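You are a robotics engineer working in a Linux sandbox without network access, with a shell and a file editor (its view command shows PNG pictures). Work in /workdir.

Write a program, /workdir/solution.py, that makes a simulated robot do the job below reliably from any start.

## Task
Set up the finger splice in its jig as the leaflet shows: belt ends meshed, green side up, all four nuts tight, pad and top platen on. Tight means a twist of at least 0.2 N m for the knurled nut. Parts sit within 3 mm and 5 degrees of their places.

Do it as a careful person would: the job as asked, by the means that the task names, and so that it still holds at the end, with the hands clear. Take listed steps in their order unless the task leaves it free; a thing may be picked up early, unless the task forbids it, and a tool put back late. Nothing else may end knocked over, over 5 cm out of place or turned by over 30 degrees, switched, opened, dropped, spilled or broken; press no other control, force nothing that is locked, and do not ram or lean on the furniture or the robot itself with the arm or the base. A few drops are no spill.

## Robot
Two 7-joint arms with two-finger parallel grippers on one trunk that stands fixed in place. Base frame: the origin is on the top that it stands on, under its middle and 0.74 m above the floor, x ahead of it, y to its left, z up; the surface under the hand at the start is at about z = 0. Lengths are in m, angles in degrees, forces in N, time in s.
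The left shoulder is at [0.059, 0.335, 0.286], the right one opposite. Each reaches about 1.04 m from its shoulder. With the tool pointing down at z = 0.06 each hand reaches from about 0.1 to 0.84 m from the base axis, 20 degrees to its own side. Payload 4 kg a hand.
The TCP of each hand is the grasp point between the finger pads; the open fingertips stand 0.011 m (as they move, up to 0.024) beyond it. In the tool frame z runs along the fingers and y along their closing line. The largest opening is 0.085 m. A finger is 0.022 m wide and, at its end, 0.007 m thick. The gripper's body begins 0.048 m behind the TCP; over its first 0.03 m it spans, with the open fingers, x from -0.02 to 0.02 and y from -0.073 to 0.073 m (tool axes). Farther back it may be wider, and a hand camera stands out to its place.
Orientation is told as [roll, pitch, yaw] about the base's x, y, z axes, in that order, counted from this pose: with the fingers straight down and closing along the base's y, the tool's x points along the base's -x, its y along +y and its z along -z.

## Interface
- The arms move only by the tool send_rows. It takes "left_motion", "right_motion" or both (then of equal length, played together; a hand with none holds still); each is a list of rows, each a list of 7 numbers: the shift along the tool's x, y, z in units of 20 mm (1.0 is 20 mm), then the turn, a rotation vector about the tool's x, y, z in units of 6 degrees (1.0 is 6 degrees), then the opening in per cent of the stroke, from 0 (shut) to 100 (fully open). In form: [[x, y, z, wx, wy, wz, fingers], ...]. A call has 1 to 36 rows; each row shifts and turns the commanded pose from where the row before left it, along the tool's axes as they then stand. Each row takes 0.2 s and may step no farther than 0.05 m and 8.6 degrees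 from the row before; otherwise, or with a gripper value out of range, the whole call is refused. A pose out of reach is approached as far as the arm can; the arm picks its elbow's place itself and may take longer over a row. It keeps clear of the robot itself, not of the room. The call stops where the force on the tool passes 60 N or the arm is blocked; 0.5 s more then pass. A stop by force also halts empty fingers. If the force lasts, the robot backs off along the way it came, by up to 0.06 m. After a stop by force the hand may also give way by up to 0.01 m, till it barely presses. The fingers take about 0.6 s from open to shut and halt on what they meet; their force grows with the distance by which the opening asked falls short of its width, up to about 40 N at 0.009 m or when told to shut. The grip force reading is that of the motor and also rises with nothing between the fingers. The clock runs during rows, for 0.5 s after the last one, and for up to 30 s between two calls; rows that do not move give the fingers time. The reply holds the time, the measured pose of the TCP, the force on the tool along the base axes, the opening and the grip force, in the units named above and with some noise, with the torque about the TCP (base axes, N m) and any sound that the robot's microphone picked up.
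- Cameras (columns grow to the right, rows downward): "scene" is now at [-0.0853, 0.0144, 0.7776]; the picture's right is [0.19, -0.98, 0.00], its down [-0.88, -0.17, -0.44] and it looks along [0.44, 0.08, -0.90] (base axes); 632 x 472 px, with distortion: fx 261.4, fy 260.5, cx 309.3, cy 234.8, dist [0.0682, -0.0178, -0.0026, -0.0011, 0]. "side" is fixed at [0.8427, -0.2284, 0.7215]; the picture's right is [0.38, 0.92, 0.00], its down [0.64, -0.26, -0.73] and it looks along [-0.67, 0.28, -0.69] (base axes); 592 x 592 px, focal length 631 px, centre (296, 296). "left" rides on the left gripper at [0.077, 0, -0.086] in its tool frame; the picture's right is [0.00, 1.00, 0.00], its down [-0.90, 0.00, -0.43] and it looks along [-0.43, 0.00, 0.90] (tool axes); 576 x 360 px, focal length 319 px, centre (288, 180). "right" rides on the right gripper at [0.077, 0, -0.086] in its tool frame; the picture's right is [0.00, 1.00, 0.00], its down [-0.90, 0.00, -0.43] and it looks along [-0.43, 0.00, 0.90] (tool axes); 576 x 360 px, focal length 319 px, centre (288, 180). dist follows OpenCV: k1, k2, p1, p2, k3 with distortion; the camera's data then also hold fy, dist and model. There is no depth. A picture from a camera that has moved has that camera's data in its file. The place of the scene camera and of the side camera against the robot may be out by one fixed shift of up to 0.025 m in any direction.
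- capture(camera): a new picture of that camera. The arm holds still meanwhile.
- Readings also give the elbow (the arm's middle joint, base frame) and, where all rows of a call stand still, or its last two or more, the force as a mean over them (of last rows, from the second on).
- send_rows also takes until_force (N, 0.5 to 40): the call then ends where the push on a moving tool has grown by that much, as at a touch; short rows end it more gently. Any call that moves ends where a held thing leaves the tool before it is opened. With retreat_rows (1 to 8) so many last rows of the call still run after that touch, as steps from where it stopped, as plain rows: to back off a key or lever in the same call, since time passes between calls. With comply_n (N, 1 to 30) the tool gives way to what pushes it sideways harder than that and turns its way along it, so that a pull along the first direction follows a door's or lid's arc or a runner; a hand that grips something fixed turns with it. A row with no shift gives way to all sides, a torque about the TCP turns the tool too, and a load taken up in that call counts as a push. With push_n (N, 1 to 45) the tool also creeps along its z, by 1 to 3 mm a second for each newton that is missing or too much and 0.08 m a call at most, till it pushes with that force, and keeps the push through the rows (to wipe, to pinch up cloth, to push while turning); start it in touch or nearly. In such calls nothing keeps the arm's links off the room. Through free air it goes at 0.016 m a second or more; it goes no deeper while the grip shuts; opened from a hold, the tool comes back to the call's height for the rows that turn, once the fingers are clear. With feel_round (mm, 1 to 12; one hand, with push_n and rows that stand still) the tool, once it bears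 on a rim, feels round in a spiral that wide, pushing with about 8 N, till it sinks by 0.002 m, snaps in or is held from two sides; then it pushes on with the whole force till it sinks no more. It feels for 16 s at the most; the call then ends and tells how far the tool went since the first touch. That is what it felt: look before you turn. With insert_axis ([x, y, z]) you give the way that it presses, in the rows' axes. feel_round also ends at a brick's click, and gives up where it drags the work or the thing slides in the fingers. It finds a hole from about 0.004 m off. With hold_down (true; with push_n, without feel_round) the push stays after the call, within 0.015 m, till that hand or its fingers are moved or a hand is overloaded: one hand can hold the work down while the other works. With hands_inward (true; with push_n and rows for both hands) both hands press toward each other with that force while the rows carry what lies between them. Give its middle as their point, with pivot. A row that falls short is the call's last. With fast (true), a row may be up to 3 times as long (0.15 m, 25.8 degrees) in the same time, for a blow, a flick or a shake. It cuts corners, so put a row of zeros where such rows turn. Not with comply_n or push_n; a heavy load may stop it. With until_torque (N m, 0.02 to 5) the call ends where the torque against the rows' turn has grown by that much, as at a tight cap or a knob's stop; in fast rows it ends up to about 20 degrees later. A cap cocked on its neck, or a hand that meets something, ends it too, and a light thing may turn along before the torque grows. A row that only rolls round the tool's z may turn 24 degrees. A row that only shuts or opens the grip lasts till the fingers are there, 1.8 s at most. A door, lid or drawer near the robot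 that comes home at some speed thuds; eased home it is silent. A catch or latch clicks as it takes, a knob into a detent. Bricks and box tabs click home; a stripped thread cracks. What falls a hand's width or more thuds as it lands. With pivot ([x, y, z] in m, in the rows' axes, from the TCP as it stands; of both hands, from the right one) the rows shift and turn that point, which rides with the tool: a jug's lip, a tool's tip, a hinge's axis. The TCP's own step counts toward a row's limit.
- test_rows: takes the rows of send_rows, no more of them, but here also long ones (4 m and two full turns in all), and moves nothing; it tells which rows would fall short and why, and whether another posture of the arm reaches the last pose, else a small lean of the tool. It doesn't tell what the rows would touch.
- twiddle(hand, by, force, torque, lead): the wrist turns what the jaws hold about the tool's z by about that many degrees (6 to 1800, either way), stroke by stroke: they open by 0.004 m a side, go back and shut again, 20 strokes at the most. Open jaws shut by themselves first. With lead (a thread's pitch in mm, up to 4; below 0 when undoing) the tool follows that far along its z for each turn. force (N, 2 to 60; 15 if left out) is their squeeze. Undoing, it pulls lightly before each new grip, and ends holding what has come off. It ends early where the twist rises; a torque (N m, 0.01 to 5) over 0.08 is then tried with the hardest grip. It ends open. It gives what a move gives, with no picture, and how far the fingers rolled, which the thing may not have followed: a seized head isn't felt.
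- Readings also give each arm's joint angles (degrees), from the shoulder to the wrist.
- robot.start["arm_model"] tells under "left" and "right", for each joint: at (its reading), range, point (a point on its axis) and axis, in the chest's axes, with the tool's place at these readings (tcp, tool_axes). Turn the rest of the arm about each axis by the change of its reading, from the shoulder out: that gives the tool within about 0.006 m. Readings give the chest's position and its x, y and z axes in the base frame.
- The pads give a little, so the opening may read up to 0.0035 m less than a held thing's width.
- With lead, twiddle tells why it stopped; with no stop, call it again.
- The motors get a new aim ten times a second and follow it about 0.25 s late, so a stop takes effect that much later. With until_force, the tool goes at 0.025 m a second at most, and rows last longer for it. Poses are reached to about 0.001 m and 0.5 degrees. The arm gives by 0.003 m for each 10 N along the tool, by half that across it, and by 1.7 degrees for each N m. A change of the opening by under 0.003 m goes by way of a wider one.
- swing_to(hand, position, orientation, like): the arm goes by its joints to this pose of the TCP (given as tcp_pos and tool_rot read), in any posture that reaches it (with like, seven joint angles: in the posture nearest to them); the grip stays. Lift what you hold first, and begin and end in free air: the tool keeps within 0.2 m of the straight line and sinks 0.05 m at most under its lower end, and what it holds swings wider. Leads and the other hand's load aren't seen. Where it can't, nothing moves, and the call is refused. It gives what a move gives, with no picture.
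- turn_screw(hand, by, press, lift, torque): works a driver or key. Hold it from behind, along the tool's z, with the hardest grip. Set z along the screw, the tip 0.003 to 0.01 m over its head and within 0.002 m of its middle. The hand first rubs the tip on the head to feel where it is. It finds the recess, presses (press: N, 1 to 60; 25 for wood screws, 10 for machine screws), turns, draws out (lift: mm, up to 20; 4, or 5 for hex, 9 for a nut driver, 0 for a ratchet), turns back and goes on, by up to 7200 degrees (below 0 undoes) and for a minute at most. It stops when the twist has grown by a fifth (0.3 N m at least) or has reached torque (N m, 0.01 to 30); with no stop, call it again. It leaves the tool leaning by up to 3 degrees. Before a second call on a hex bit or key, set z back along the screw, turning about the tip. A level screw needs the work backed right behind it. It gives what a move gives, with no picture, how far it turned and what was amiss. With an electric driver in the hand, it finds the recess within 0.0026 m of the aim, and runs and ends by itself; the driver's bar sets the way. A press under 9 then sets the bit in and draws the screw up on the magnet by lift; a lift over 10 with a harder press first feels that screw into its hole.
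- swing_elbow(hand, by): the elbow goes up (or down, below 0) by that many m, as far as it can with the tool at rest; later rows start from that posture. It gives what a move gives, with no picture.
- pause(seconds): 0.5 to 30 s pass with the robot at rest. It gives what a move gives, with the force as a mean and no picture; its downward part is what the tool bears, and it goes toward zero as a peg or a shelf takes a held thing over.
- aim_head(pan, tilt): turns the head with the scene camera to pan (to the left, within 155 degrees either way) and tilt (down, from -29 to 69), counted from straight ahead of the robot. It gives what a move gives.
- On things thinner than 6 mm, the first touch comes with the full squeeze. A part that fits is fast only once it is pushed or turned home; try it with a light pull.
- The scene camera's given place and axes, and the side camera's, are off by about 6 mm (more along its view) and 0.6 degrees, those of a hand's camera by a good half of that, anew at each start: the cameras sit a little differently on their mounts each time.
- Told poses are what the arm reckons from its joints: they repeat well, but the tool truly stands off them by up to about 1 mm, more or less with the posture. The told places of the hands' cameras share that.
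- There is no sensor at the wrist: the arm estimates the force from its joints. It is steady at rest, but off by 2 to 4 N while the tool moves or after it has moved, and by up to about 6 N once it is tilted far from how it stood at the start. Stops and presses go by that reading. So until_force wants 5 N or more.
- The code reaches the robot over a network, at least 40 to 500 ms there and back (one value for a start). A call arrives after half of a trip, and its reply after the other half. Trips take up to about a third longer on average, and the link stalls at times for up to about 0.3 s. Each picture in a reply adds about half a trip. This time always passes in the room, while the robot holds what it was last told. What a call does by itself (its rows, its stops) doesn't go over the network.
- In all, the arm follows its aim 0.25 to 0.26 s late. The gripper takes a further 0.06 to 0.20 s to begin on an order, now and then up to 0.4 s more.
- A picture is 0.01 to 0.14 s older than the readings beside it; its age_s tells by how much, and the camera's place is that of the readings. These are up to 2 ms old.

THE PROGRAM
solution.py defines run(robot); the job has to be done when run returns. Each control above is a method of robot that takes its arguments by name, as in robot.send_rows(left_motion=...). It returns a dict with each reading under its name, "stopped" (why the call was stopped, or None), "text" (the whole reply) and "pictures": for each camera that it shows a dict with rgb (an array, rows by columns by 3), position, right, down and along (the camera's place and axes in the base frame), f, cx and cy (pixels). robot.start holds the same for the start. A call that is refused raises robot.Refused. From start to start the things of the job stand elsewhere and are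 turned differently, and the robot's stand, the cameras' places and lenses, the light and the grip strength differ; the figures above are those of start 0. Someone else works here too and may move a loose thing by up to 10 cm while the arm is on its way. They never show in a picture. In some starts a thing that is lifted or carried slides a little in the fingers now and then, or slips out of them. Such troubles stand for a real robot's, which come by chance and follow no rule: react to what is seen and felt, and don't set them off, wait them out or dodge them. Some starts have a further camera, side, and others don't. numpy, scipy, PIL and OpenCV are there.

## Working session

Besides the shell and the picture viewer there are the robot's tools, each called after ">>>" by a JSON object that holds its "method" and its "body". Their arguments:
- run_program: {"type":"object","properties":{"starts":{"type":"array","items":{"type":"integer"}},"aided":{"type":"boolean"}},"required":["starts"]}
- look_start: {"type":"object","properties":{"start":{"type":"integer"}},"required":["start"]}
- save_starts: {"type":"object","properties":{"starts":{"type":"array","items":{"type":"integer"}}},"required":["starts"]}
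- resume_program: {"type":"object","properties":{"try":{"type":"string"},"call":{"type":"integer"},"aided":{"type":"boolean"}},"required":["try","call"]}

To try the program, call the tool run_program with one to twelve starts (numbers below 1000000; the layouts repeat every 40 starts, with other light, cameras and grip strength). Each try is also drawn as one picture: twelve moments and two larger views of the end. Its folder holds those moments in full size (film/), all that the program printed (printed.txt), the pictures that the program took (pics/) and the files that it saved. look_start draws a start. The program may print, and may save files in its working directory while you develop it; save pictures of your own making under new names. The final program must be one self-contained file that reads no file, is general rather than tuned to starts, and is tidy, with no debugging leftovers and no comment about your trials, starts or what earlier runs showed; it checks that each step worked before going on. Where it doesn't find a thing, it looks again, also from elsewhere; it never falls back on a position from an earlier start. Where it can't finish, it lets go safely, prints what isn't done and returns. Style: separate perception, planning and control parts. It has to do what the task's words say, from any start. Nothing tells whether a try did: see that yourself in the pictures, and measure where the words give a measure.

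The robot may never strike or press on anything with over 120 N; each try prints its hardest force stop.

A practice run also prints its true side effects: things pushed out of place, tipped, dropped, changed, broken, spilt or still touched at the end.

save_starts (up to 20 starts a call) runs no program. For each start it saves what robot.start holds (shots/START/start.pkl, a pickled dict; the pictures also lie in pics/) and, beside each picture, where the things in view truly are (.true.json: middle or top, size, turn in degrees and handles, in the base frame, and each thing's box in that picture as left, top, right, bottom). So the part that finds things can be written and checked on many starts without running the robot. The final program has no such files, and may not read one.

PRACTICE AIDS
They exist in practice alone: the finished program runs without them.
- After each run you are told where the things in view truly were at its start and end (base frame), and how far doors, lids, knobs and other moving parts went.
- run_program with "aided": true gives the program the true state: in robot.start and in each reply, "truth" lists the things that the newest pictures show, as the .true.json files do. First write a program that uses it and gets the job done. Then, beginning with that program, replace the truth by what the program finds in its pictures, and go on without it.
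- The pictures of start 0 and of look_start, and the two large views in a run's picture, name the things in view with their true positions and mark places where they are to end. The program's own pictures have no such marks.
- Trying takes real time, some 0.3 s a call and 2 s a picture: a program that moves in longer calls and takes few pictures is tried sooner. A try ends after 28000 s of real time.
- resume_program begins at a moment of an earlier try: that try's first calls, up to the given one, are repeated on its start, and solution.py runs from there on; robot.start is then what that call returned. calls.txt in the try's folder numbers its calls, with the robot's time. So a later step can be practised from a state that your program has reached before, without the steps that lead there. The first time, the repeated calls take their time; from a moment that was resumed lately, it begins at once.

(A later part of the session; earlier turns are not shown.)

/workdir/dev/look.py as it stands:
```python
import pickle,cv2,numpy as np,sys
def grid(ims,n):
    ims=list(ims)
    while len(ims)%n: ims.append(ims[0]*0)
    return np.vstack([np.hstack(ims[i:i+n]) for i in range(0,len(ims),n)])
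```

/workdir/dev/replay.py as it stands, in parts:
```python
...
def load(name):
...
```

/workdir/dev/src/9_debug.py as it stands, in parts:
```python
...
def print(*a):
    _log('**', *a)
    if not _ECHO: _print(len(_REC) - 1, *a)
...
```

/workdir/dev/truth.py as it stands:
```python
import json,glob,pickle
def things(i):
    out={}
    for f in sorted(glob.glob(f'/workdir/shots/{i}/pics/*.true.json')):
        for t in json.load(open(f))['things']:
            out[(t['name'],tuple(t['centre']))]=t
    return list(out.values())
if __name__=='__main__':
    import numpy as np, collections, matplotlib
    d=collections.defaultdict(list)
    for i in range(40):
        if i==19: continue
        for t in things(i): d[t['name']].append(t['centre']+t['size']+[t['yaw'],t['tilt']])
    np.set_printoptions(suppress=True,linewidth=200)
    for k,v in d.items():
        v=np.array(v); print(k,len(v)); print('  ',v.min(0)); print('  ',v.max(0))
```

```bash
cd /workdir/dev; cat src/6_job.py; cat src/9_debug.py | head -5; cat replay.py edit.py
```

```text
# ======================================================================================================
# The job
# ======================================================================================================

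TIGHT_TORQUE, ASKED_TORQUE = 0.26, 0.34
SNUG_GAP = 0.8 * MM                 # left under a bar's first nut, so that the bar stays level for the second
NUDGES = np.array([(0, 0), (0, 0), (0, 0.5), (0, -0.5), (0.6, 0), (-0.6, 0), (0, 1), (0, -1)]) * MM


class Job:
    def __init__(self, robot):
        self.robot = robot
        self.arms = [Arm(robot, side) for side in ('left', 'right')]
        self.world = World()
        self.planner = Planner(self.world, self.arms)
        self.scene_shift = np.zeros(3)
        self.loose_nuts = [seat for seat in self.world.seats if seat.kind is NUT]

    def do(self):
        self.get_bearings()
        for seat in self.world.seats:
            self.fill(seat)
        self.park_all()

    def undone(self):
        missing = [f'{seat.kind.name} not in place' for seat in self.world.seats if not seat.filled]
        return missing + ['nut not tight' for seat in self.loose_nuts if seat.filled]

    # -------------------------------------------------------------------------------- moving about

    def move(self, arm, tool):
        """Takes an arm to a pose in free air, the other one parked; tells whether there was a way."""
        legs = self.planner.space(arm).route(tool)
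        if legs is None or not self.make_way(arm).can_go(sum(legs, []), arm.jaws):
            return False
        arm.go(*legs)
        return True

    def make_way(self, arm):
        for other in self.arms:
            if other is not arm:
                self.park(other)
        return arm

    def park(self, arm):
        if arm.parked:
            return
        arm.raise_elbow()
        legs = self.planner.space(arm).route(arm.chain.parked)
        if legs and arm.can_go(sum(legs, []), arm.jaws):
            arm.go(*legs)
        else:
            self.climb(arm)
        if not gap(arm.tool, arm.chain.parked)[0] < 0.02 or abs(arm.joints[[2, 4]]).max() > 75 * DEG:
            arm.swing_to_parked()
        arm.parked = True

    def park_all(self):
        for arm in self.arms:
            self.park(arm)

    @staticmethod
    def climb(arm):
        """Lifts the hand over the leaflet's height, drawing it in where it is far out."""
        outward = (apply(arm.tool, WRIST) - arm.chain.shoulder) * (1, 1, 0)
        inward = -outward * max(0.0, 1 - 0.55 / norm(outward))
        arm.go(line(arm.tool, shifted(arm.tool, inward + UP * max(0.0, 0.37 - arm.tool[2, 3]))))

    # -------------------------------------------------------------------------------- finding things

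    def scene_view(self, picture=None):
        picture = picture or self.robot.capture(camera='scene')['pictures']['scene']
        return View(picture, shifted(told_camera(picture), self.scene_shift))

    def get_bearings(self):
        """Finds the jig and the leaflet, measures both hand cameras against the jig, and notes the parts."""
        world = self.world
        for arm in self.arms:
            self.climb(arm)
        self.park_all()
        for aim in (None, (0, 62), (35, 55), (-35, 55)):
            if aim:
                self.robot.aim_head(pan=aim[0], tilt=aim[1])
            view = self.scene_view()
            world.jig = find_jig(view, (0.45, 0), 0.55)
            if world.jig is not None:
                world.leaflet = find_leaflet(view, world.jig)
            if world.leaflet is not None:
                break
        if world.jig is None:
            raise Trouble('the jig was not found')
        seen_jig, seen_leaflet = world.jig, world.leaflet
        for arm in sorted(self.arms, key=lambda arm: -norm(arm.chain.shoulder - world.jig[:3, 3])):
            self.measure_camera(arm)
            self.scene_shift = (world.jig - seen_jig)[:3, 3]
            if seen_leaflet is not None:
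                world.leaflet = shifted(seen_leaflet, self.scene_shift)
        world.note(self.scene_view(view.picture), world.jig[:3, 3], 0.6)

    def measure_camera(self, arm):
        """Looks at the jig with the hand turned in several ways, which shows how its camera really sits."""
        world, told_mount, sightings = self.world, arm.mount, []
        spots = apply(world.jig, [(u * MM, 0, 0) for u in (0, 30, -30, 60, -60, 90, -90)])
        spot = min(spots, key=lambda spot: arm.chain.strain(pose(spot + 0.1 * UP, POINTING_DOWN)))
        for twist, height in ((0, 0.17), (100, 0.1), (0, 0.1), (-100, 0.1), (50, 0.13), (-50, 0.13), (150, 0.13)):
            if len(sightings) < 4 and self.move(arm, arm.chain.upright(spot + UP * height, twist * DEG)):
                view = arm.look()
                arm.tint = view.tint if arm.tint is None else arm.tint
                rough = world.jig if sightings else find_jig(view, world.jig[:3, 3], 0.06)
                fit = rough is not None and fit_jig(view, nearest_like(2, rough, world.jig), reach=12)
                if fit and fit.share > 0.8:
                    sightings.append((arm.tool, inverse(view.camera) @ fit.pose))
                    arm.mount, world.jig = calibrate(told_mount, sightings)
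        if len(sightings) < 2:
            raise Trouble(f'the {arm.side} camera did not make out the jig')

    def look_around(self, arm, half):
        """Notes the parts that a hand's camera sees around the spot it points at."""
        view = arm.look()
        ahead = view.camera[:3, 2]
        self.world.note(view, view.eye - ahead * view.eye[2] / min(ahead[2], -0.5), half)
        return view

    def lookouts(self):
        """Looks for parts from ever more places; yields after each look."""
        for arm in self.arms:
            if not arm.parked and self.move(arm, arm.chain.upright(arm.tool[:3, 3] * (1, 1, 0) + 0.25 * UP, 0)):
                yield self.look_around(arm, 0.3)
        self.park_all()
        yield self.world.note(self.scene_view(), self.world.jig[:3, 3], 0.7)
        for arm in self.arms:
            yield self.look_around(arm, 0.42)
        for azimuth, twist in ((0, 0), (-50, 0), (-20, 170), (35, 170), (105, 0)):
            for arm in self.arms:
                angle = azimuth * DEG * np.sign(arm.chain.shoulder[1])
                spot = apply(level_pose(*arm.chain.shoulder[:2], 0, angle), (0.45, 0, 0.33))
                if self.move(arm, arm.chain.upright(spot, twist * DEG)):
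                    yield self.look_around(arm, 0.42)

    def jig_in(self, view, part_solid):
        """The jig's pose as this very view shows it, for comparison with a part in the same view."""
        world = self.world
        fit = fit_jig(view, world.jig, (world.seated + part_solid).grown(2 * MM), reach=5)
        return fit.pose if fit.good and gap(fit.pose, world.jig)[0] < 5 * MM else world.jig

    # -------------------------------------------------------------------------------- taking a part

    def candidates(self, seat):
        parts = self.world.loose(seat.kind)
        if parts:
            yield from self.planner.direct_plans(parts, seat)
            yield from self.planner.fetch_plans(parts, seat, self.scene_view())

    def plan_now(self, seat):
        plans = itertools.islice(self.candidates(seat), 25)
        return next((plan for plan in plans if self.make_way(plan.arm).can_go(plan.path, plan.grip.opening)), None)

    def choose(self, seat):
        """A plan for the seat that the robot confirms. Looks for parts as long as there is none."""
        for arm in self.arms:
            if not arm.parked:
                arm.raise_elbow()
        for _ in itertools.chain([None], self.lookouts()):
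            plan = self.plan_now(seat)
            if plan:
                return plan
        raise GivingUp(f'no {seat.kind.name} was found in reach')

    def take(self, seat):
        """Goes to a part for the seat, makes sure of where it lies, and lifts it."""
        plan = self.choose(seat)
        for _ in range(6):
            arm = plan.arm
            arm.jaws = plan.grip.opening
            arm.go(*plan.approach)
            self.world.parts.remove(plan.part)
            self.look_around(arm, 0.17)
            plan = self.choose(seat)
            distance, angle = gap(arm.tool, plan.approach[-1][-1])
            if plan.arm is arm and not plan.part.blur and distance < 0.04 and angle < 35 * DEG:
                self.grasp(plan)
                return plan
        raise Trouble(f'no {seat.kind.name} stayed where it was seen')

    def grasp(self, plan):
        arm, part, grip = plan.arm, plan.part, plan.grip
        tool, hover = part.pose @ grip.hold, above(part.pose) @ grip.hold
        self.planner.failures.append(tool)
        arm.jaws = grip.opening
        arm.go(*plan.approach)
        arm.settle(hover, 3)
        if arm.feel(shifted(tool, 2 * MM * UP), 9) and arm.tool[2, 3] > tool[2, 3] + 3 * MM:
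            raise Trouble(f'the fingers met something on their way to the {part.kind.name}')
        self.world.parts.remove(part)
        fit = best_fit(arm.look(), part.kind, part.pose, spread_of(3, 3, 0.1, 0.1, 0.1, 3), [pose()])
        if not fit.good or gap(fit.pose, part.pose)[0] > 5 * MM:
            raise Trouble(f'the {part.kind.name} is not between the fingers')
        arm.settle(fit.pose @ grip.hold, 1.3)
        if not arm.shut(grip):
            raise Trouble(f'the fingers did not hold the {part.kind.name}')
        if arm.feel(shifted(arm.tool, 12 * MM * UP), 18):
            arm.release()
            raise Trouble(f'the {part.kind.name} did not come free')
        arm.go(line(arm.tool, above(fit.pose) @ grip.hold, 20 * MM))
        self.planner.failures.pop()
        self.check_grip(arm)

    @staticmethod
    def check_grip(arm):
        """Measures how the part sits in the fingers. Gives the view."""
        view = arm.look()
        fit = fit_held(view, arm.grip.kind, arm.load_pose)
        if fit.good:
            arm.grip = replace(arm.grip, hold=inverse(fit.pose) @ arm.tool)
        return view

    # -------------------------------------------------------------------------------- placing a part

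    def carry(self, arm, goals):
        """Carries the held part to above one of the goals, and gives that goal."""
        for _ in range(2):
            way = self.planner.space(arm).carry(arm.joints, arm.tool, arm.grip, goals)
            if way and arm.can_go(sum(way[1], []) + way[2], arm.jaws):
                arm.go(*way[1])
                return way[0]
            arm.raise_elbow()
        raise Trouble(f'there is no way to carry the {arm.grip.kind.name}')

    def put_down(self, arm, stops):
        """Leaves the held part at one of the stops on the bench."""
        stop = self.carry(arm, stops)
        self.check_grip(arm)
        tool = stop @ arm.grip.hold
        arm.settle(above(stop) @ arm.grip.hold, 4)
        if not arm.feel(shifted(tool, 5 * MM * UP), 10):
            arm.feel(shifted(tool, -3 * MM * UP), 7, 2 * MM)
        self.world.parts.append(Part(arm.grip.kind, arm.load_pose, 3 * MM))
        arm.release()
        arm.rise(CARRY_HEIGHT)

    def line_up(self, arm, place, entry):
        """Holds the part just over its place in the jig, going by pictures that show both.

        Gives the tool's pose with the part in that place.
        """
        for _ in range(4):
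            view = self.check_grip(arm)
            seated = self.jig_in(view, arm.grip.load.at(arm.tool)) @ place @ arm.grip.hold
            target = shifted(seated, UP * (entry + 3 * MM - place[2, 3]))
            error, height = arm.error(target), (arm.tool - target)[2, 3]
            if height > 5 * MM:
                arm.settle(shifted(target, UP * height), 3)
                if arm.feel(target, 10):
                    raise Trouble(f'the {arm.grip.kind.name} met something over the jig')
                continue
            arm.settle(target)
            if error < 4:
                break
        return seated

    def put_in(self, arm, seat, goal):
        """Puts the held part in its seat, and lets go of it."""
        place = inverse(self.world.jig) @ self.carry(arm, [goal])
        if seat.kind is NUT:
            place = self.wind_back(arm, place)
        for x, y in NUDGES:
            seated = self.line_up(arm, place @ pose((x - seat.slide, y, 0)), seat.entry)
            waiting = arm.tool
            if self.start_nut(arm, seated) if seat.kind is NUT else self.lower(arm, seated):
                if seat.slide:
                    along = arm.load_pose[:3, 0]
                    way = seat.slide - x + (seated - arm.tool)[:3, 3] @ along
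                    arm.go([shifted(arm.tool, along * way + 0.3 * MM * UP)])
                arm.release()
                return
            arm.rise((waiting - arm.tool)[2, 3])
        raise Trouble(f'the {seat.kind.name} did not go into its place')

    @staticmethod
    def lower(arm, seated):
        """Lowers the part till it bears; tells whether that is in its seat."""
        arm.feel(shifted(seated, -2.5 * MM * UP), 9, 2 * MM)
        return arm.tool[2, 3] < seated[2, 3] + 2.2 * MM

    def sits(self, arm, seat):
        """Whether the hand's camera shows a part lying true in the seat."""
        view = arm.look()
        jig = self.jig_in(view, seat.kind.solid.at(self.world.jig @ seat.pose))
        cover = JIG_POSTS.at(jig).grown(1.5 * MM) + self.world.seated.grown(-0.5 * MM)
        fit = best_fit(view, seat.kind, jig @ seat.pose, spread_of(2, 2, 0.2, 0.2, 0.2, 2), [pose()], cover, 4)
        distance, angle = gap(fit.pose, jig @ seat.pose)
        return fit.good and distance < 2.2 * MM and angle < 3 * DEG

    def bring(self, seat):
        """Takes a part to the seat, or to a stop on the way there."""
        plan = self.take(seat)
        arm = plan.arm
        if not plan.seated:
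            self.put_down(arm, [plan.goal])
            return
        self.put_in(arm, seat, plan.goal)
        if seat.kind is not NUT:
            arm.rise(CARRY_HEIGHT - seat.pose[2, 3])
            if not self.sits(arm, seat):
                print('DEV: does not lie true')
        seat.filled = True

    def fill(self, seat):
        """Does the leaflet's step for one seat, trying again after a mishap."""
        mishap = False
        for _ in range(8):
            try:
                if mishap:
                    self.recover(seat)
                    mishap = False
                if not seat.filled:
                    self.bring(seat)
                if seat.filled:
                    if seat.kind is NUT:
                        self.run_down(seat)
                    return
            except Trouble as trouble:
                print(f'Trying again: {trouble}.')
                mishap = True
        raise GivingUp(f'the {seat.kind.name} could not be put in its place')

    def recover(self, seat):
        """Frees the working arm after a mishap, and looks at what has become of the part."""
        for arm in self.arms:
            if arm.parked:
                continue
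            self.free(arm, seat)
            self.look_around(arm, 0.2)
            if seat.kind is not NUT and gap(arm.tool, self.world.jig @ seat.pose)[0] < 0.11:
                seat.filled = self.sits(arm, seat)

    def free(self, arm, seat):
        """Lifts the hand clear, and lays what it still holds on a free spot of the bench."""
        if not arm.grip:
            arm.release()
        lift = CARRY_HEIGHT + 30 * MM - arm.tool[2, 3]
        if lift > 0 and arm.feel(shifted(arm.tool, lift * UP), 20):
            arm.release()
            arm.rise(lift)
        if arm.grip:
            self.put_down(arm, self.planner.free_stops(seat, self.scene_view()))

    # -------------------------------------------------------------------------------- the nuts

    def wind_back(self, arm, place):
        """Turns the held nut anticlockwise over its stud, to gain room for its first turn. Gives its place."""
        stud = self.world.jig @ place
        space = self.planner.space(arm)
        arm.raise_elbow()
        for twist in (150, 170, 120, 90):
            angle = twist * DEG - arm.chain.twist(arm.tool)
            back = orbit(arm.tool, stud, angle)
            path = back + orbit(back[-1], stud, -FIRST_TURN)
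            if space.trail(arm.joints, path, arm.body, space.solid) is not None and arm.can_go(path, arm.jaws):
                arm.go(back)
                return place @ level_pose(0, 0, 0, angle)
        raise Trouble('the wrist has no room to start the nut')

    def start_nut(self, arm, seated):
        """Sets the nut on its stud and gives it a first turn. Tells whether the thread then holds it."""
        touching = shifted(seated, UP * (THREAD_START - BAR_TOP))
        arm.feel(shifted(touching, -3.5 * MM * UP), 6, 1 * MM)
        if arm.tool[2, 3] > touching[2, 3] + 1.3 * MM:
            return False
        stud = seated @ inverse(arm.grip.hold)
        pressing = shifted(arm.tool, -1 * MM * UP)
        arm.send([pressing] + orbit(pressing, stud, -FIRST_TURN, PITCH))
        low = arm.tool[2, 3]
        arm.feel(shifted(arm.tool, 6 * MM * UP), 11, 1.5 * MM)
        if arm.tool[2, 3] < low + 2 * MM:
            return True
        arm.rise(4 * MM)
        arm.go(orbit(arm.tool, stud, FIRST_TURN))
        return False

    def nut_on(self, arm, seat):
        """The pose of the nut on a stud, as the hand's camera shows it, and the gap under it."""
        view = arm.look()
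        jig = self.jig_in(view, NUT.solid.at(self.world.jig @ seat.pose))
        expected = shifted(jig @ seat.pose, 2 * MM * UP)
        fit = best_fit(view, NUT, expected, spread_of(0.15, 0.15, 3, 0.1, 0.1, 1), [pose()], reach=10)
        if not fit.good:
            raise Trouble('there is no nut on the stud')
        return fit.pose, (inverse(jig @ seat.pose) @ fit.pose)[2, 3]

    def straddle(self, seat):
        """Puts open fingers round the nut on a stud. Gives the arm, and the gap under the nut."""
        stud = self.world.jig @ seat.pose
        lift = UP * (NUT.tip_height + finger_reach(NUT.width))
        for arm in self.arms:
            if not arm.parked and norm((arm.tool - stud)[:2, 3]) < 5 * MM:
                break
        else:
            arm = self.reach_over(above(stud)[:3, 3] + lift)
        for _ in range(2):
            nut, space_below = self.nut_on(arm, seat)
            target = pose(nut[:3, 3] + lift, turn(UP * (yaw_of(arm.tool) + np.pi)) @ POINTING_DOWN)
            height = arm.tool[2, 3] - target[2, 3]
            if height < 5 * MM:
                break
            arm.settle(shifted(target, UP * height), 3)
            if arm.feel(target, 9):
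                raise Trouble('the fingers met something on their way to the nut')
        arm.settle(target, 1.3)
        return arm, space_below

    def reach_over(self, point):
        """Takes whichever arm can to this point over the jig, upright and open for a nut."""
        for arm in self.arms:
            if not arm.parked and arm.tool[2, 3] < point[2] - 5 * MM:
                arm.rise(point[2] - arm.tool[2, 3])
        for arm in sorted(self.arms, key=lambda arm: arm.chain.strain(pose(point, POINTING_DOWN)) + 0.6 * arm.parked):
            for twist in (np.clip(arm.chain.twist(arm.tool), -1, 1), 0, 1.5, -1.5):
                if self.move(arm, arm.chain.upright(point, twist)):
                    arm.set_jaws(NUT.width + 13 * MM)
                    return arm
        raise Trouble('no arm reaches the stud')

    def run_down(self, seat):
        """Runs a started nut down. When both nuts of its bar are on, tightens them by turns."""
        mate = next(other for other in self.world.seats if other.kind is NUT and other is not seat
                    and np.isclose(other.pose[0, 3], seat.pose[0, 3]))
        if mate.filled:
            for nut in (seat, mate, seat):
                self.tighten(nut)
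            self.loose_nuts = [nut for nut in self.loose_nuts if nut not in (seat, mate)]
        else:
            for _ in range(3):
                arm, space_below = self.straddle(seat)
                if space_below < SNUG_GAP + 0.5 * MM:
                    break
                arm.twiddle(min(space_below - SNUG_GAP, 2.9 * MM) / PITCH * 2 * np.pi, 0.08)
        for arm in self.arms:
            if not arm.parked:
                arm.rise(CARRY_HEIGHT - BAR_TOP)

    def tighten(self, seat):
        for _ in range(4):
            arm, _ = self.straddle(seat)
            torque = arm.twiddle(5 * 2 * np.pi, ASKED_TORQUE)
            if torque and torque >= TIGHT_TORQUE and self.nut_on(arm, seat)[1] < 2 * MM:
                return
        raise GivingUp('a nut did not come tight')

    def let_go(self):
        """Leaves the bench safely after giving up."""
        seat = next((seat for seat in self.world.seats if not seat.filled), None)
        for arm in self.arms:
            with contextlib.suppress(Trouble, self.robot.Refused):
                if not arm.parked:
                    self.free(arm, seat)
                    self.park(arm)


def run(robot):
    job = Job(robot)
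    try:
        job.do()
        print('The splice is set up.')
    except (Trouble, GivingUp, robot.Refused) as reason:
        job.let_go()
        print(f'Stopped, as {reason}. Not done: {", ".join(job.undone()) or "parking the arms"}.')


# ---- development only -------------------------------------------------------------------------------
import pickle as _pickle, time as _time, traceback as _tb, functools as _ft
np.set_printoptions(precision=1, suppress=True, linewidth=220)
"""python3 replay.py TRY : runs the current sources on the recorded replies of a try."""
import sys,glob,pickle,re,cv2,numpy as np
class Done(BaseException): pass
def load(name):
    d=f'/workdir/runs/{name}'; rec=pickle.load(open(d+'/rec.pkl','rb'))
    files=sorted(glob.glob(d+'/pics/*.png'),key=lambda f:int(re.search(r'/(\d+)_\w+\.png',f).group(1)))
    first=[f for f in files if '/000_' in f]; rest=[f for f in files if '/000_' not in f]
    for n,(c,k,r) in enumerate(rec):
        if isinstance(r,dict):
            for cam,p in r.get('pictures',{}).items():
                p['file']=d+f'/pics/000_{cam}.png' if n==0 else rest.pop(0); assert cam in p['file']
    return rec
def with_rgb(r):
    r=dict(r); r['pictures']={c:dict(p,rgb=cv2.imread(p['file'])[:,:,::-1].copy()) for c,p in r.get('pictures',{}).items()}; return r
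class Replay:
    replay=True
    class Refused(Exception): pass
    def __init__(s,name,upto=10**9): s.rec=load(name); s.start=with_rgb(s.rec[0][2]); s.n=0; s.upto=upto
    def __getattr__(s,name):
        def call(**k):
            s.n+=1
            if s.n>=len(s.rec) or s.n>s.upto or s.rec[s.n][0]!=name: raise Done(f'replay ends at {s.n}: {name}')
            r=s.rec[s.n][2]
            if isinstance(r,str): raise s.Refused(r)
            return with_rgb(r)
        return call
def state(name,upto,debug=False,src=None):
    """Globals and job of the try's own program, stopped before call upto+1."""
    G={'__name__':'__main__','ECHO':debug}; text=open(src or f'/workdir/runs/{name}/solution.py').read()
    exec(compile(text if debug else text.split('# ---- development only')[0],'sol','exec'),G)
    R=Replay(name,upto); job=G['Job'](G['_Proxy'](R) if debug else R)
    try: job.do()
    except Done as e: print(e)
    return G,job,R
if __name__=='__main__':
    state(sys.argv[1],int(sys.argv[2]) if sys.argv[2:] else 10**9,True,'/workdir/solution.py')
def sub(f,a,b):
    f='/workdir/dev/src/'+[n for n in __import__('os').listdir('/workdir/dev/src') if n.startswith(str(f))][0]
    s=open(f).read(); assert s.count(a)==1,(f,s.count(a),a); open(f,'w').write(s.replace(a,b))
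def between(f,a,b,new):
    """replaces from a (included) up to b (left out)"""
    f='/workdir/dev/src/'+[n for n in __import__('os').listdir('/workdir/dev/src') if n.startswith(str(f))][0]
    s=open(f).read(); assert s.count(a)==1,(f,s.count(a),a); i=s.index(a); j=s.index(b,i) if b else len(s); open(f,'w').write(s[:i]+new+s[j:])
```

```bash
cd /workdir/dev; cat src/9_debug.py; cat t_calls.py t_bar.py; for s in 1 5 8 9 16 0 3; do echo == $s; grep -n -E "lower|sits|DEV|line_up" ../runs/012_start$s/log.txt | sed -n 1,24p | cut -c1-170; done
```

```text
# ---- development only -------------------------------------------------------------------------------
import pickle as _pickle, time as _time, traceback as _tb, functools as _ft
np.set_printoptions(precision=1, suppress=True, linewidth=220)
_LIMIT = 1700
_REC, _T0, _NOW, _DEPTH = [], _time.time(), [0.0], [0]
def _show(T):
    return np.r_[T[:3, 3] * 1000, turn_vector(T[:3, :3] @ turn(-UP * yaw_of(T)))[:2] / DEG, yaw_of(T) / DEG]
_LINES, _print = [], print
def _log(*a):
    text = ' '.join(map(str, (f'{len(_REC) - 1:3d} {_NOW[0]:5.0f}', ' ' * _DEPTH[0], *a))); _LINES.append(text)
    if _ECHO: _print(text)
_ECHO = globals().get('ECHO', False)
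def print(*a):
    _log('**', *a)
    if not _ECHO: _print(len(_REC) - 1, *a)
class _Proxy:
    def __init__(s, robot): s.r = robot; s.Refused = robot.Refused; s.start = robot.start; s.keep('start', {}, robot.start)
    def keep(s, name, k, r):
        if isinstance(r, dict):
            r = {a: b for a, b in r.items() if a != 'truth'}
            r['pictures'] = {c: {a: b for a, b in p.items() if a != 'rgb'} for c, p in r.get('pictures', {}).items()}
            _NOW[0] = r.get('t', _NOW[0])
        _REC.append((name, k, r))
    def __getattr__(s, name):
        def call(**k):
            if _NOW[0] > _LIMIT: raise SystemError('DEV time limit')
            try: r = getattr(s.r, name)(**k)
            except s.Refused as e:
                s.keep(name, k, str(e)); _log('REFUSED', name, e); raise
            s.keep(name, k, r)
            extra = [l[:170] for l in r['text'].split('\n') if not l.startswith(('left_', 'right_', 'chest', 'head', 't:', 'stops so', 'every row')) and 'joints allow' not in l and 'as far as the arm can: row 1' not in l and 'changed by as much' not in l]
            if extra and name != 'capture': _log('  >', name, extra)
            return r
        return call
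def _trace(owner, name, before=None, after=None):
    raw = owner[name] if isinstance(owner, dict) else owner.__dict__[name]
    static = isinstance(raw, staticmethod); f = raw.__func__ if static else raw
    @_ft.wraps(f)
    def g(*a, **k):
        if before: _log(name, *before(*a, **k)); _DEPTH[0] += 1
        try: r = f(*a, **k)
        finally: _DEPTH[0] -= bool(before)
        if after:
            out = after(r, *a, **k)
            if out is not None: _log(name, '=', *out)
        return r
    if isinstance(owner, dict): owner[name] = g
    else: setattr(owner, name, staticmethod(g) if static else g)
_G = globals()
def _fit(f, e): return (_show(inverse(e) @ f.pose), round(float(f.share), 2), f.count)
_trace(Job, 'fill', lambda s, seat: ('=====', seat.kind.name, f'real {_time.time() - _T0:.0f}'))
_trace(Job, 'park', None, lambda r, s, arm: None)
_trace(Job, 'measure_camera', None, lambda r, s, arm: (arm.side, arm.mount[:3, 3] * 1000, _show(s.world.jig)))
_trace(Job, 'get_bearings', None, lambda r, s: ('shift', s.scene_shift * 1000, 'leaflet', s.world.leaflet is not None and _show(s.world.leaflet)))
_trace(World, 'note', None, lambda r, w, v, c, h: (h, [(p.kind.name[:5], *(int(x * 1000) for x in p.pose[:3, 3]), *([round(p.blur * 1000)] if p.blur else [])) for p in w.parts if h > .25 or norm((p.pose[:3, 3] - c)[:2]) < h * 1.3],))
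_trace(Job, 'plan_now', None, lambda p, s, seat: ('none',) if p is None else (p.arm.side, 'seat' if p.seated else 'FETCH', _show(p.part.pose), 'lean', round(slope_of(p.grip.hold) / DEG), 'play', p.grip.play, 'at', (p.grip.hold[:3, 3] * 1000).round(), 'legs', len(p.approach), (p.arm.joints / DEG).round()))
_trace(_G, 'fit_held', None, lambda f, v, k, e: _fit(f, e))
_trace(_G, 'fit_jig', None, lambda f, v, e, *a, **k: _fit(f, e))
_trace(_G, 'best_fit', None, lambda f, v, k, e, sp, *a, **kw: _fit(f, e) if _tb.extract_stack()[-3].name in ('grasp', 'sits', 'nut_on') else None)
_trace(Arm, 'feel', None, lambda r, a, t, *x: (r, (a.tool - t)[:3, 3] * 1000))
_trace(Arm, 'shut', None, lambda r, a, g: (r, a.width))
_trace(Arm, 'swing_to_parked', lambda a: (a.side, (a.joints / DEG).round()))
_trace(Arm, 'twiddle', None, lambda r, a, an, t: (r, round(an / DEG), _show(a.tool)[:3]))
_trace(Job, 'lower', None, lambda r, a, s, *x: (r, (a.tool - s)[:3, 3] * 1000))
_trace(Job, 'start_nut', None, lambda r, j, a, s: (r, (a.tool - s)[:3, 3] * 1000))
_trace(Job, 'nut_on', None, lambda r, *a: (round(r[1] * 1000, 2),))
_trace(Job, 'wind_back', None, lambda r, j, a, p: ((a.joints / DEG).round(),))
_trace(Job, 'sits', None, lambda r, *a: (r,))
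_run = run
def run(robot):
    try: _run(_Proxy(robot))
    except Exception: print(_tb.format_exc())
    finally:
        _log(f'END real {_time.time() - _T0:.0f} cpu {_time.process_time():.0f}')
        if type(robot).__name__ != 'Replay':
            with open('rec.pkl', 'wb') as f: _pickle.dump(_REC, f)
            with open('log.txt', 'w') as f: f.write('\n'.join(_LINES) + '\n')
from lib import *
import replay
rec=replay.load(sys.argv[1]); a,b=map(int,sys.argv[2:4])
s0=rec[0][2]
def tool(r,side): return pose(r[f'{side}_tcp_pos'],Rotation.from_euler('xyz',r[f'{side}_tool_rot'],degrees=True).as_matrix()@POINTING_DOWN)
def told(p): return pose(p['position'],Rotation.from_matrix(np.column_stack([p['right'],p['down'],p['along']])).as_matrix())
tfc={s:inverse(told(s0['pictures'][s]))@tool(s0,s) for s in('left','right')}
print({s:inverse(tfc[s])[:3,3]*1000 for s in tfc})
def show(T): return np.r_[T[:3,3]*1000,Rotation.from_matrix(T[:3,:3]@POINTING_DOWN).as_euler('xyz',degrees=True)]
last={}
for n,(c,k,r) in enumerate(rec):
    if not isinstance(r,dict): continue
    if c=='capture' and k['camera']!='scene':
        s=k['camera']; T=told(r['pictures'][s])@tfc[s]; last[s]=T
        if a<=n<=b: print(n,'  look      ',show(T))
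    elif c in('send_rows','twiddle','swing_elbow','pause'):
        s=k.get('hand') or ('left' if 'left_motion' in k else 'right'); T=tool(r,s)
        if a<=n<=b:
            d=''
            if c=='send_rows':
                X=last[s].copy()
                for row in k[f'{s}_motion']: X=X@pose(np.array(row[:3])*.02,turn(np.array(row[3:6])*6*DEG))
                d=f"rows {len(k[f'{s}_motion'])} asked {show(X)-show(last[s])} err {(show(T)-show(X))[:3]}"
            print(n,c[:4],f"{r['t']:7.1f}",show(T),d,'F',np.array(r[f'{s}_wrist_force']),'w',r[f'{s}_width'],k.get('until_force',''),(r['stopped'] or '')[:30])
        last[s]=T
from lib import *
import replay
name=sys.argv[1]; out=[]
for n in map(int,sys.argv[2:]):
    G,job,R=replay.state(name,n-1)
    arm=[a for a in job.arms if a.grip][0]; R.upto=10**9; R.n=n-1
    view=job.check_grip(arm); jig=job.jig_in(view,arm.grip.load.at(arm.tool))
    kind=arm.grip.kind; T=arm.load_pose
    print(n,'part in jig',(inverse(jig)@T)[:3,3]*1000,yaw_of(inverse(jig)@T)/DEG)
    k=3; im=big(view,k); draw(im,view,G['part_edges'](kind),T,k,(0,0,255)); draw(im,view,G['jig_edges'],jig,k,(0,200,0))
    if kind is G["BELT"]: draw(im,view,G["part_edges"](kind),jig@job.world.seats[1].pose,k,(255,0,255))
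    for s in SIGNS:
      for t in SIGNS:
        for z,r in((41,2),(40,3),(20,3)):
            X=apply(jig,np.column_stack([circle(r*MM,16)+(78*MM*s,35*MM*t),np.full(16,z*MM)]))
            for q in view.project(X): cv2.circle(im,tuple(int(v*16) for v in (q+.5)*k-.5),12,(255,0,0),-1,cv2.LINE_AA,4)
    out.append(im)
cv2.imwrite('/tmp/a.png',np.vstack(out))
== 1
11: 34    61  note = 0.6 [('lower', 183, -330, 0, 11), ('belt ', 346, 217, 14, 11), ('belt ', 271, 220, 14, 11), ('clamp', 354, -463, 0, 12), ('clamp', 460, -7, 0, 12), (
13: 34    61  fill ===== lower platen real 77
15: 40    80   note = 0.17 [('clamp', 354, -463, 0, 12), ('pad', 389, -380, 12, 12), ('lower', 180, -331, 0), ('nut', 280, -269, 0)]
28: 60   107   lower = True [-0.1  0.3  0.3]
31: 63   110   sits = True
47: 86   138   lower = False [-0.6  0.2  9.7]
51: 91   143   lower = False [-0.6  0.5 10.4]
55: 96   147   lower = False [ 0.1 -0.7 10.3]
59: 99   150   lower = False [-0.1  0.6  9.6]
63:105   156   lower = True [ 0.2 -0.8  1.9]
66:109   159   sits = True
84:138   201   lower = True [0.4 0.5 0.9]
87:142   205   sits = False
88:142   205   ** DEV: does not lie true
104:163   231   lower = True [ 0.8 -0.1  0.2]
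107:166   234   sits = True
123:185   258   lower = True [0.2 0.4 2. ]
126:188   261   sits = True
== 5
11: 34    62  note = 0.6 [('lower', 531, -277, 0, 17), ('belt ', 296, 267, 14, 15), ('belt ', 224, 269, 14, 15), ('clamp', 405, -70, 0, 15), ('clamp', 403, 367, 0, 17), (
13: 34    62  fill ===== lower platen real 75
15: 40    79   note = 0.17 [('pad', 337, -326, 12, 16), ('lower', 532, -277, 0)]
28: 61   108   lower = True [ 0.4  0.3 -0.3]
31: 64   112   sits = True
47: 83   138   lower = True [-0.2  0.4  1.4]
50: 87   142   sits = True
66:108   170   lower = False [0.2 0.2 2.6]
70:114   177   lower = True [-0.  -0.3  0.8]
73:118   181   sits = False
74:118   181   ** DEV: does not lie true
90:140   209   lower = True [0.2 1.1 0.4]
93:143   212   sits = True
109:167   248   lower = False [0.3 0.4 2.6]
113:172   254   lower = True [-0.1  0.4  2.2]
116:175   257   sits = True
== 8
12: 36    74  note = 0.6 [('lower', 353, -342, 0, 15), ('belt ', 349, 419, 14, 15), ('belt ', 277, 421, 14, 15), ('clamp', 220, -140, 0, 13), ('nut', 108, -214, 0, 13), (
14: 36    74  fill ===== lower platen real 87
16: 42    91   note = 0.17 [('pad', 385, -183, 12, 15), ('lower', 360, -338, 0)]
29: 59   117   lower = True [0.4 0.5 0.3]
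32: 62   120   sits = True
48: 83   151   lower = True [0.2 0.3 1.3]
51: 87   155   sits = True
67:110   187   lower = True [ 0.1 -0.4 -0.1]
70:114   190   sits = False
71:114   190   ** DEV: does not lie true
87:133   218   lower = True [ 0.4 -0.3  0.4]
90:136   221   sits = True
114:166   265   lower = False [ 0.9 -0.   2.5]
118:172   272   lower = False [-0.7  0.6  2.5]
122:176   278   lower = False [ 0.1 -0.7  2.3]
126:182   286   lower = True [ 0.5 -0.3  2.1]
129:185   288   sits = True
601:    if self.start_nut(arm, seated) if seat.kind is NUT else self.lower(arm, seated):
619:    if _NOW[0] > _LIMIT: raise SystemError('DEV time limit')
621:SystemError: DEV time limit
== 9
14: 36    69  fill ===== lower platen real 83
18: 42    82   note = 0.7 [('clamp', 435, -348, 0, 4), ('nut', 169, -384, 0, 5), ('nut', 119, -57, 0, 6), ('top p', 413, -472, 0, 5), ('lower', 116, -668, 0, 16), ('belt 
20: 45    88   note = 0.17 [('lower', 115, -668, 0)]
33: 61   113   lower = True [ 0.5  0.4 -0.1]
36: 64   116   sits = True
52: 82   141   lower = True [0.2 0.5 1.3]
55: 86   144   sits = True
71:107   172   lower = False [-0.5 -0.5  4.4]
75:110   175   lower = False [-0.  -0.9  4.1]
79:116   182   lower = True [0.4 0.3 1.9]
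82:120   186   sits = False
83:120   186   ** DEV: does not lie true
99:139   209   lower = True [-0.2  0.6  0.7]
102:142   212   sits = True
128:176   257   lower = False [-0.2 -0.2  2.6]
132:182   264   lower = False [ 0.2 -0.2  2.5]
136:186   269   lower = False [ 0.4 -0.   2.4]
140:192   277   lower = False [0.  0.5 2.2]
144:198   284   lower = True [-0.  -0.1  2. ]
147:201   287   sits = True
676:    seated = self.line_up(arm, place @ pose((x - seat.slide, y, 0)), seat.entry)
677:  File "solution.py", line 1532, in line_up
689:    if _NOW[0] > _LIMIT: raise SystemError('DEV time limit')
691:SystemError: DEV time limit
== 16
11: 35    65  note = 0.6 [('lower', 376, -321, 0, 16), ('belt ', 351, 424, 14, 16), ('belt ', 275, 424, 14, 16), ('clamp', 134, -241, 0, 14), ('nut', 113, -159, 0, 13), (
13: 35    65  fill ===== lower platen real 77
15: 42    81   note = 0.17 [('lower', 375, -319, 0), ('pad', 391, -179, 11)]
28: 61   108   lower = True [0.5 0.3 0.1]
31: 64   110   sits = True
48: 89   151   lower = True [ 0.1 -0.5  1.4]
51: 93   155   sits = True
67:116   185   lower = True [-0.  -0.2  0.7]
70:120   189   sits = True
86:140   217   lower = True [-0.4  0.1  0.3]
89:143   220   sits = True
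105:165   252   lower = False [ 0.6 -0.1  2.4]
109:169   257   lower = True [-0.3  0.6  2.1]
112:172   260   sits = True
== 0
11: 36    69  note = 0.6 [('lower', 131, 29, 0, 12), ('belt ', 296, 272, 14, 14), ('belt ', 222, 274, 14, 13), ('clamp', 123, -116, 0, 12), ('clamp', 435, 306, 0, 15), ('
13: 36    69  fill ===== lower platen real 79
15: 39    76   note = 0.17 [('clamp', 123, -116, 0, 12), ('lower', 129, 28, 0), ('nut', 96, -92, 0, 6)]
23: 50    91   ** Trying again: the lower platen slipped out of the right hand.
25: 53    94   note = 0.2 [('clamp', 123, -116, 0, 12), ('nut', 354, -254, 0, 14), ('nut', 416, -67, 0, 14), ('nut', 394, 181, 0, 14), ('top p', 389, -168, 0, 14), ('nut'
28: 54    94   sits = True
44: 78   126   lower = True [-0.2  0.2  1.4]
47: 82   129   sits = False
48: 82   129   ** DEV: does not lie true
66:108   161   lower = False [-0.3  1.   3.2]
70:112   165   lower = False [0.2 0.2 4.5]
74:116   169   lower = False [0.3 0.1 4.6]
78:122   175   lower = False [-0.1  0.1  4. ]
82:127   181   lower = False [0.5 0.5 2.4]
86:131   185   lower = True [0.2 0.4 2. ]
89:135   188   sits = True
105:162   225   lower = True [0.2 0.4 0.3]
108:165   227   sits = True
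111:168   230   note = 0.17 [('nut', 96, -92, 0, 6), ('lower', 285, -19, 0, 6), ('clamp', 122, -117, 0)]
124:185   250   lower = True [ 0.1  0.3 -0.1]
127:188   253   sits = True
130:191   257   note = 0.17 [('lower', 285, -19, 0, 6), ('nut', 333, 396, 0), ('nut', 388, 178, 0)]
== 3
12: 36    69  note = 0.6 [('lower', 48, 112, 0, 10), ('belt ', 249, 373, 14, 11), ('belt ', 172, 368, 14, 11), ('clamp', 340, -35, 0, 11), ('clamp', 388, 241, 0, 12), ('n
14: 36    69  fill ===== lower platen real 86
16: 42    90   note = 0.17 [('top p', 85, -90, 0, 10), ('lower', 47, 111, 0)]
29: 63   118   lower = True [-0.1  0.1  0.1]
32: 66   121   sits = True
48: 88   151   lower = False [ 1.1 -0.4  3.1]
54: 93   156   lower = False [-0.3 -0.5  2.5]
58: 99   162   lower = False [-0.6 -0.3  5.9]
64:106   169   lower = False [ 0.1 -0.1  3.1]
71:111   175   sits = False
```

```bash
cd /workdir/dev; for s in 1 8; do echo == $s; awk '/fill ===== belt/{n++} n==2' ../runs/012_start$s/log.txt | sed -n 1,32p | cut -c1-200; done; python3 t_calls.py 012_start8 58 70
```

```text
== 1
109   159  fill ===== belt end real 223
112   165   plan_now = right seat [266.3 221.4  14.    0.    0.1 -90.1] lean 0 play 0.007 at [-58.   0.  22.] legs 1 [-48.  20.  25.  79.  -8.  83.   8.]
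114   171   note = 0.17 [('nut', 181, 131, 0, 10), ('belt ', 268, 220, 14)]
116   174   plan_now = right seat [268.1 220.6  14.   -0.   -0.  -89.9] lean 0 play 0.007 at [-58.   0.  22.] legs 1 [ 63.  58. -21.  55.  19.  70.   8.]
118   178   feel = False [ 0.6 -0.8  0.4]
119   178   best_fit = [-0.7  0.2  0.  -0.   0.  -0.1] 1.0 78
122   182   shut = True 0.04
123   183   feel = False [-0.4 -0.2 -1.4]
125   184   fit_held = [-0.4 -0.4 -0.6  0.  -0.3 -0.5] 1.0 52
128   190   fit_held = [-0.7  0.1  0.9  0.   0.3  0.1] 1.0 51
128   190   fit_jig = [ 0.9 -0.6 -0.5  0.1 -0.1 -0.1] 1.0 35
130   194   feel = False [-0.5  0.9  0.7]
131   194   fit_held = [ 0.1 -0.2  0.  -0.  -0.1 -0.2] 1.0 51
131   194   fit_jig = [-0.  -0.7 -0.1 -0.  -0.1 -0.1] 1.0 26
134   196   fit_held = [-0.1 -0.1  0.2 -0.  -0.1 -0. ] 1.0 51
134   196   fit_jig = [ 0.  -0.5 -0.1 -0.  -0.1 -0. ] 1.0 24
138   201   feel = True [0.4 0.5 3.4]
138   201   lower = True [0.4 0.5 0.9]
142   205   fit_jig = [ 1.  -0.4 -0.3 -0.1 -0.1 -0.1] 0.91 50
142   205   best_fit = [ 0.8 -0.9  0.  -0.   0.  -0.2] 0.44 64
142   205   sits = False
142   205   ** DEV: does not lie true
142   205  fill ===== clamp bar real 293
143   205   plan_now = right seat [460.6  -8.    0.    0.    0.   38. ] lean 0 play 0.007 at [ 0.  0. 27.] legs 1 [ 47.  21.  24. 132. -20.  29. -96.]
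145   210   note = 0.17 [('clamp', 459, -6, 0), ('nut', 463, 87, 0)]
146   210   plan_now = right seat [459.7  -6.3  -0.    0.   -0.   37. ] lean 0 play 0.007 at [ 0.  0. 27.] legs 1 [ 32.  41. -10.  89.   8.  50.  -7.]
148   215   feel = False [-0.1 -0.7 -0.1]
149   215   best_fit = [-0.1 -0.6  0.   0.   0.   0.2] 1.0 116
151   218   shut = True 0.02
152   219   feel = False [-0.2  0.   0.5]
154   221   fit_held = [-0.2 -0.1 -0.1  0.   0.6 -0.1] 1.0 83
157   223   fit_held = [ 0.4 -0.   0.5  0.  -0.6  0.1] 1.0 83
== 8
 87   155  fill ===== belt end real 198
 89   156   plan_now = left seat [277.9 421.9  14.    0.    0.  -92. ] lean 0 play 0.007 at [-58.   0.  22.] legs 1 [ 42.  20.  32. 136. -22.  28. -81.]
 91   159   note = 0.17 [('nut', 443, 495, 0), ('belt ', 268, 421, 14), ('clamp', 166, 556, 0, 6)]
 93   162   plan_now = left seat [268.5 421.7  14.1  -0.    0.  -89.8] lean 0 play 0.007 at [-58.   0.  22.] legs 1 [-10.  19.  31. 137. -21.  28. -30.]
 95   166   feel = False [-1.2  0.3  0. ]
 96   166   best_fit = [-0.9 -0.4  0.1  0.   0.   0. ] 1.0 75
 99   170   shut = True 0.04
100   172   feel = False [-0.5 -0.8 -1. ]
102   173   fit_held = [ 0.1 -0.3 -0.2 -0.  -0.3 -0.2] 1.0 48
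105   179   fit_held = [-0.  -0.   0.3 -0.  -0.1 -0. ] 1.0 48
105   179   fit_jig = [-0.  -0.2 -0.3 -0.   0.  -0.1] 0.94 32
107   183   feel = False [0.2 0.6 0.8]
108   183   fit_held = [-0.1  0.1  0.4  0.  -0.1  0.1] 1.0 48
108   183   fit_jig = [ 0.3  0.3  0.3  0.   0.  -0. ] 0.92 23
110   187   feel = True [ 0.1 -0.4  2.4]
110   187   lower = True [ 0.1 -0.4 -0.1]
114   190   fit_jig = [ 0.  -0.1  0.1 -0.1  0.  -0. ] 0.93 52
114   190   best_fit = [ 1.8 -0.3  0.  -0.   0.  -0.2] 0.59 85
114   190   sits = False
114   190   ** DEV: does not lie true
114   190  fill ===== clamp bar real 255
115   190   plan_now = left seat [ 220.4 -140.7    0.     0.     0.    34. ] lean 0 play 0.007 at [ 0.  0. 27.] legs 1 [ 38.  32. -19. 110.  16.  40.  24.]
117   194   note = 0.17 [('nut', 108, -214, 0, 13), ('pad', 385, -183, 12, 15), ('clamp', 223, -139, 0)]
119   196   plan_now = left seat [ 223.1 -139.9    0.     0.    -0.    34. ] lean 0 play 0.007 at [ 0.  0. 27.] legs 1 [ 61.  40. -17.  93.  15.  50.  63.]
121   201   feel = False [-0.1  0.1  0.1]
122   201   best_fit = [ 0.   0.5  0.  -0.  -0.1  0.1] 1.0 116
124   204   shut = True 0.02
125   205   feel = False [ 0.1 -0.2  0.4]
127   207   fit_held = [ 0.1 -0.1  0.3  0.  -0.  -0. ] 1.0 83
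130   212   fit_held = [ 0.   0.  -0.   0.  -0.1  0. ] 1.0 82
130   212   fit_jig = [-0.1 -0.2  0.1 -0.1  0.1  0.1] 0.94 87
131   214   feel = False [-0.5 -0.  -0.2]
{'left': array([ 75.2 ,   0.18, -86.86]), 'right': array([ 76.9 ,  -0.43, -86.5 ])}
58 send   111.6 [320.4 129.3  73.2  -0.4   0.1 179.9] rows 2 asked [ 0.42 -0.2  -1.32  0.42 -0.03  0.03] err [-0.02 -0.3  -0.78] F [-0.9  1.4  0. ] w 0.056  
59 send   116.9 [320.8 130.1  32.3  -0.5  -0.3 180. ] rows 23 asked [  0.02   0.3  -43.72  -0.08  -0.13   0.03] err [0.38 0.5  2.82] F [0.1 0.7 1.6] w 0.056 9 
60 send   118.8 [320.8 129.9  32.2  -0.5  -0.3 180. ] rows 3 asked [0. 0. 0. 0. 0. 0.] err [ 0.  -0.2 -0.1] F [ 1.4  0.5 -0.3] w 0.0657  
61 send   120.0 [320.9 129.5  89.7  -0.5  -0.3 179.9] rows 3 asked [ 0.  0. 60.  0.  0.  0.] err [ 0.1 -0.4 -2.5] F [-0.6  0.7 -0.3] w 0.0653  
62   look       [320.11 129.3   89.51  -0.59  -0.53 179.9 ]
64 send   125.8 [ 249.8 -737.   332.4    0.1   -0.1  114.9] rows 23 asked [ -69.9  -867.43  239.18    0.76    0.35  -64.9 ] err [-0.41  1.13  3.7 ] F [-0.9  1.   1. ] w 0.0653  
66 send   128.8 [351.2 477.7  90.9  -0.2   0.1 -92.1] rows 11 asked [ 101.83 -260.29 -239.13   -0.3    -0.1    23.1 ] err [-0.63  0.29 -1.17] F [-1.1  1.1  0.1] w 0.0543  
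67   look       [352.02 479.36  91.16  -0.3   -0.01 -92.08]
68 swin   133.0 [352.  478.   91.   -0.1   0.2 -92.1]  F [-1.7  1.2  0.7] w 0.0543  
70 send   134.3 [342.7 479.5  92.   -0.1   0.1 -89.8] rows 2 asked [-9.71  1.79  1.02  0.09 -0.25  2.34] err [ 0.41 -0.29 -0.02] F [-1.6 -0.2 -0.4] w 0.0543  
```

```bash
cd /workdir/dev; python3 t_calls.py 012_start8 80 89 | cut -c1-230; python3 - <<'E'
from lib import *
import replay
for name,ns in (('012_start8',(108,114)),):
    rec=replay.load(name)
    for n,(c,k,r) in enumerate(rec):
        if c=='capture' and 78<n<95: print(n,r['pictures'][k['camera']]['file'])
E
sed -n 28,60p ../runs/012_start8/log.txt | cut -c1-150
```

```text
{'left': array([ 75.2 ,   0.18, -86.86]), 'right': array([ 76.9 ,  -0.43, -86.5 ])}
80   look       [322.17 251.54  92.53   0.03   0.08 -90.83]
81 send   148.8 [320.5 250.2  51.3   0.2   0.3 -90.8] rows 10 asked [ -0.54   0.04 -40.25  -0.07   0.02  -0.15] err [-1.13 -1.38 -0.98] F [-0.7  0.1  0.5] w 0.0404 10 
82   look       [321.58 251.84  51.54   0.03   0.15 -90.83]
83 send   151.2 [321.  250.4  43.3   0.4   0.  -91.4] rows 7 asked [  0.29  -0.11 -11.84  -0.04  -0.03  -0.12] err [-0.87 -1.32  3.6 ] F [-0.4  0.3  2. ] w 0.0404 9 stopped in row 7 (left hand): 
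84 send   152.2 [320.9 250.4  43.3   0.4   0.  -91.4] rows 2 asked [-0.   -0.48  0.3   0.    0.    0.  ] err [-0.1   0.48 -0.3 ] F [0.1 0.2 1.8] w 0.0404  
85 send   153.8 [320.9 250.4  43.3   0.4   0.  -91.4] rows 3 asked [0. 0. 0. 0. 0. 0.] err [0. 0. 0.] F [-0.3  0.2  1.2] w 0.0491  
86 send   155.1 [320.9 249.9  93.9   0.4  -0.1 -91.4] rows 3 asked [-0.  0. 50.  0.  0.  0.] err [ 0.  -0.5  0.6] F [-0.1  0.2 -0.2] w 0.0491  
87   look       [321.94 251.44  93.98   0.25  -0.19 -91.41]
88 swin   156.3 [321.  250.   93.7   0.4   0.  -91.4]  F [-0.1  0.2 -0.1] w 0.0491  
80 /workdir/runs/012_start8/pics/099_left.png
82 /workdir/runs/012_start8/pics/102_left.png
87 /workdir/runs/012_start8/pics/107_left.png
91 /workdir/runs/012_start8/pics/112_left.png
 59   117   feel = False [0.4 0.5 2.8]
 59   117   lower = True [0.4 0.5 0.3]
 62   120   fit_jig = [-0.7  0.3  0.5 -0.3 -0.1 -0.3] 0.95 196
 62   120   best_fit = [-0.3 -0.3 -0.1  0.  -0.  -0. ] 0.97 85
 62   120   sits = True
 62   120  fill ===== belt end real 143
 65   126   plan_now = left seat [349.8 419.4  14.    0.    0.  -92. ] lean 0 play 0.007 at [-58.   0.  22.] legs 1 [-36.  22.  45.  80. -16.  84.  15
 67   129   note = 0.17 [('belt ', 277, 421, 14, 15), ('belt ', 342, 421, 14), ('belt ', 267, 476, 14, 6), ('nut', 443, 495, 0)]
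 69   133   plan_now = left seat [342.5 421.8  14.1  -0.    0.  -89.8] lean 0 play 0.007 at [-58.   0.  22.] legs 1 [ -4.  25.  29. 127. -22.  33. -38
 71   137   feel = False [ 0.  -0.4  0.3]
 72   137   best_fit = [-0.9 -0.   0.   0.   0.   0. ] 0.95 72
 74   140   shut = True 0.0404
 75   142   feel = False [ 1.1  0.5 -1.8]
 77   143   fit_held = [ 0.4  1.  -0.3 -0.1 -0.1  1.1] 0.98 49
 80   146   fit_held = [-0.  -0.   0.3 -0.1 -0.1 -0. ] 1.0 50
 80   146   fit_jig = [-0.   0.1 -0.4 -0.   0.  -0. ] 1.0 33
 81   149   feel = False [-0.1 -0.  -0.5]
 82   149   fit_held = [-0.1 -0.1  0.2 -0.1 -0.  -0.1] 0.96 48
 82   149   fit_jig = [-0.  -0.1 -0.1 -0.   0.  -0. ] 1.0 23
 83   151   feel = True [0.2 0.3 3.8]
 83   151   lower = True [0.2 0.3 1.3]
 87   155   fit_jig = [-0.9 -0.   0.1 -0.   0.1 -0. ] 1.0 46
 87   155   best_fit = [ 1.5 -0.2  0.3  0.  -0.2 -0.5] 0.97 140
 87   155   sits = True
 87   155  fill ===== belt end real 198
 89   156   plan_now = left seat [277.9 421.9  14.    0.    0.  -92. ] lean 0 play 0.007 at [-58.   0.  22.] legs 1 [ 42.  20.  32. 136. -22.  28. -81
 91   159   note = 0.17 [('nut', 443, 495, 0), ('belt ', 268, 421, 14), ('clamp', 166, 556, 0, 6)]
 93   162   plan_now = left seat [268.5 421.7  14.1  -0.    0.  -89.8] lean 0 play 0.007 at [-58.   0.  22.] legs 1 [-10.  19.  31. 137. -21.  28. -30
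 95   166   feel = False [-1.2  0.3  0. ]
 96   166   best_fit = [-0.9 -0.4  0.1  0.   0.   0. ] 1.0 75
 99   170   shut = True 0.04
100   172   feel = False [-0.5 -0.8 -1. ]
102   173   fit_held = [ 0.1 -0.3 -0.2 -0.  -0.3 -0.2] 1.0 48
```

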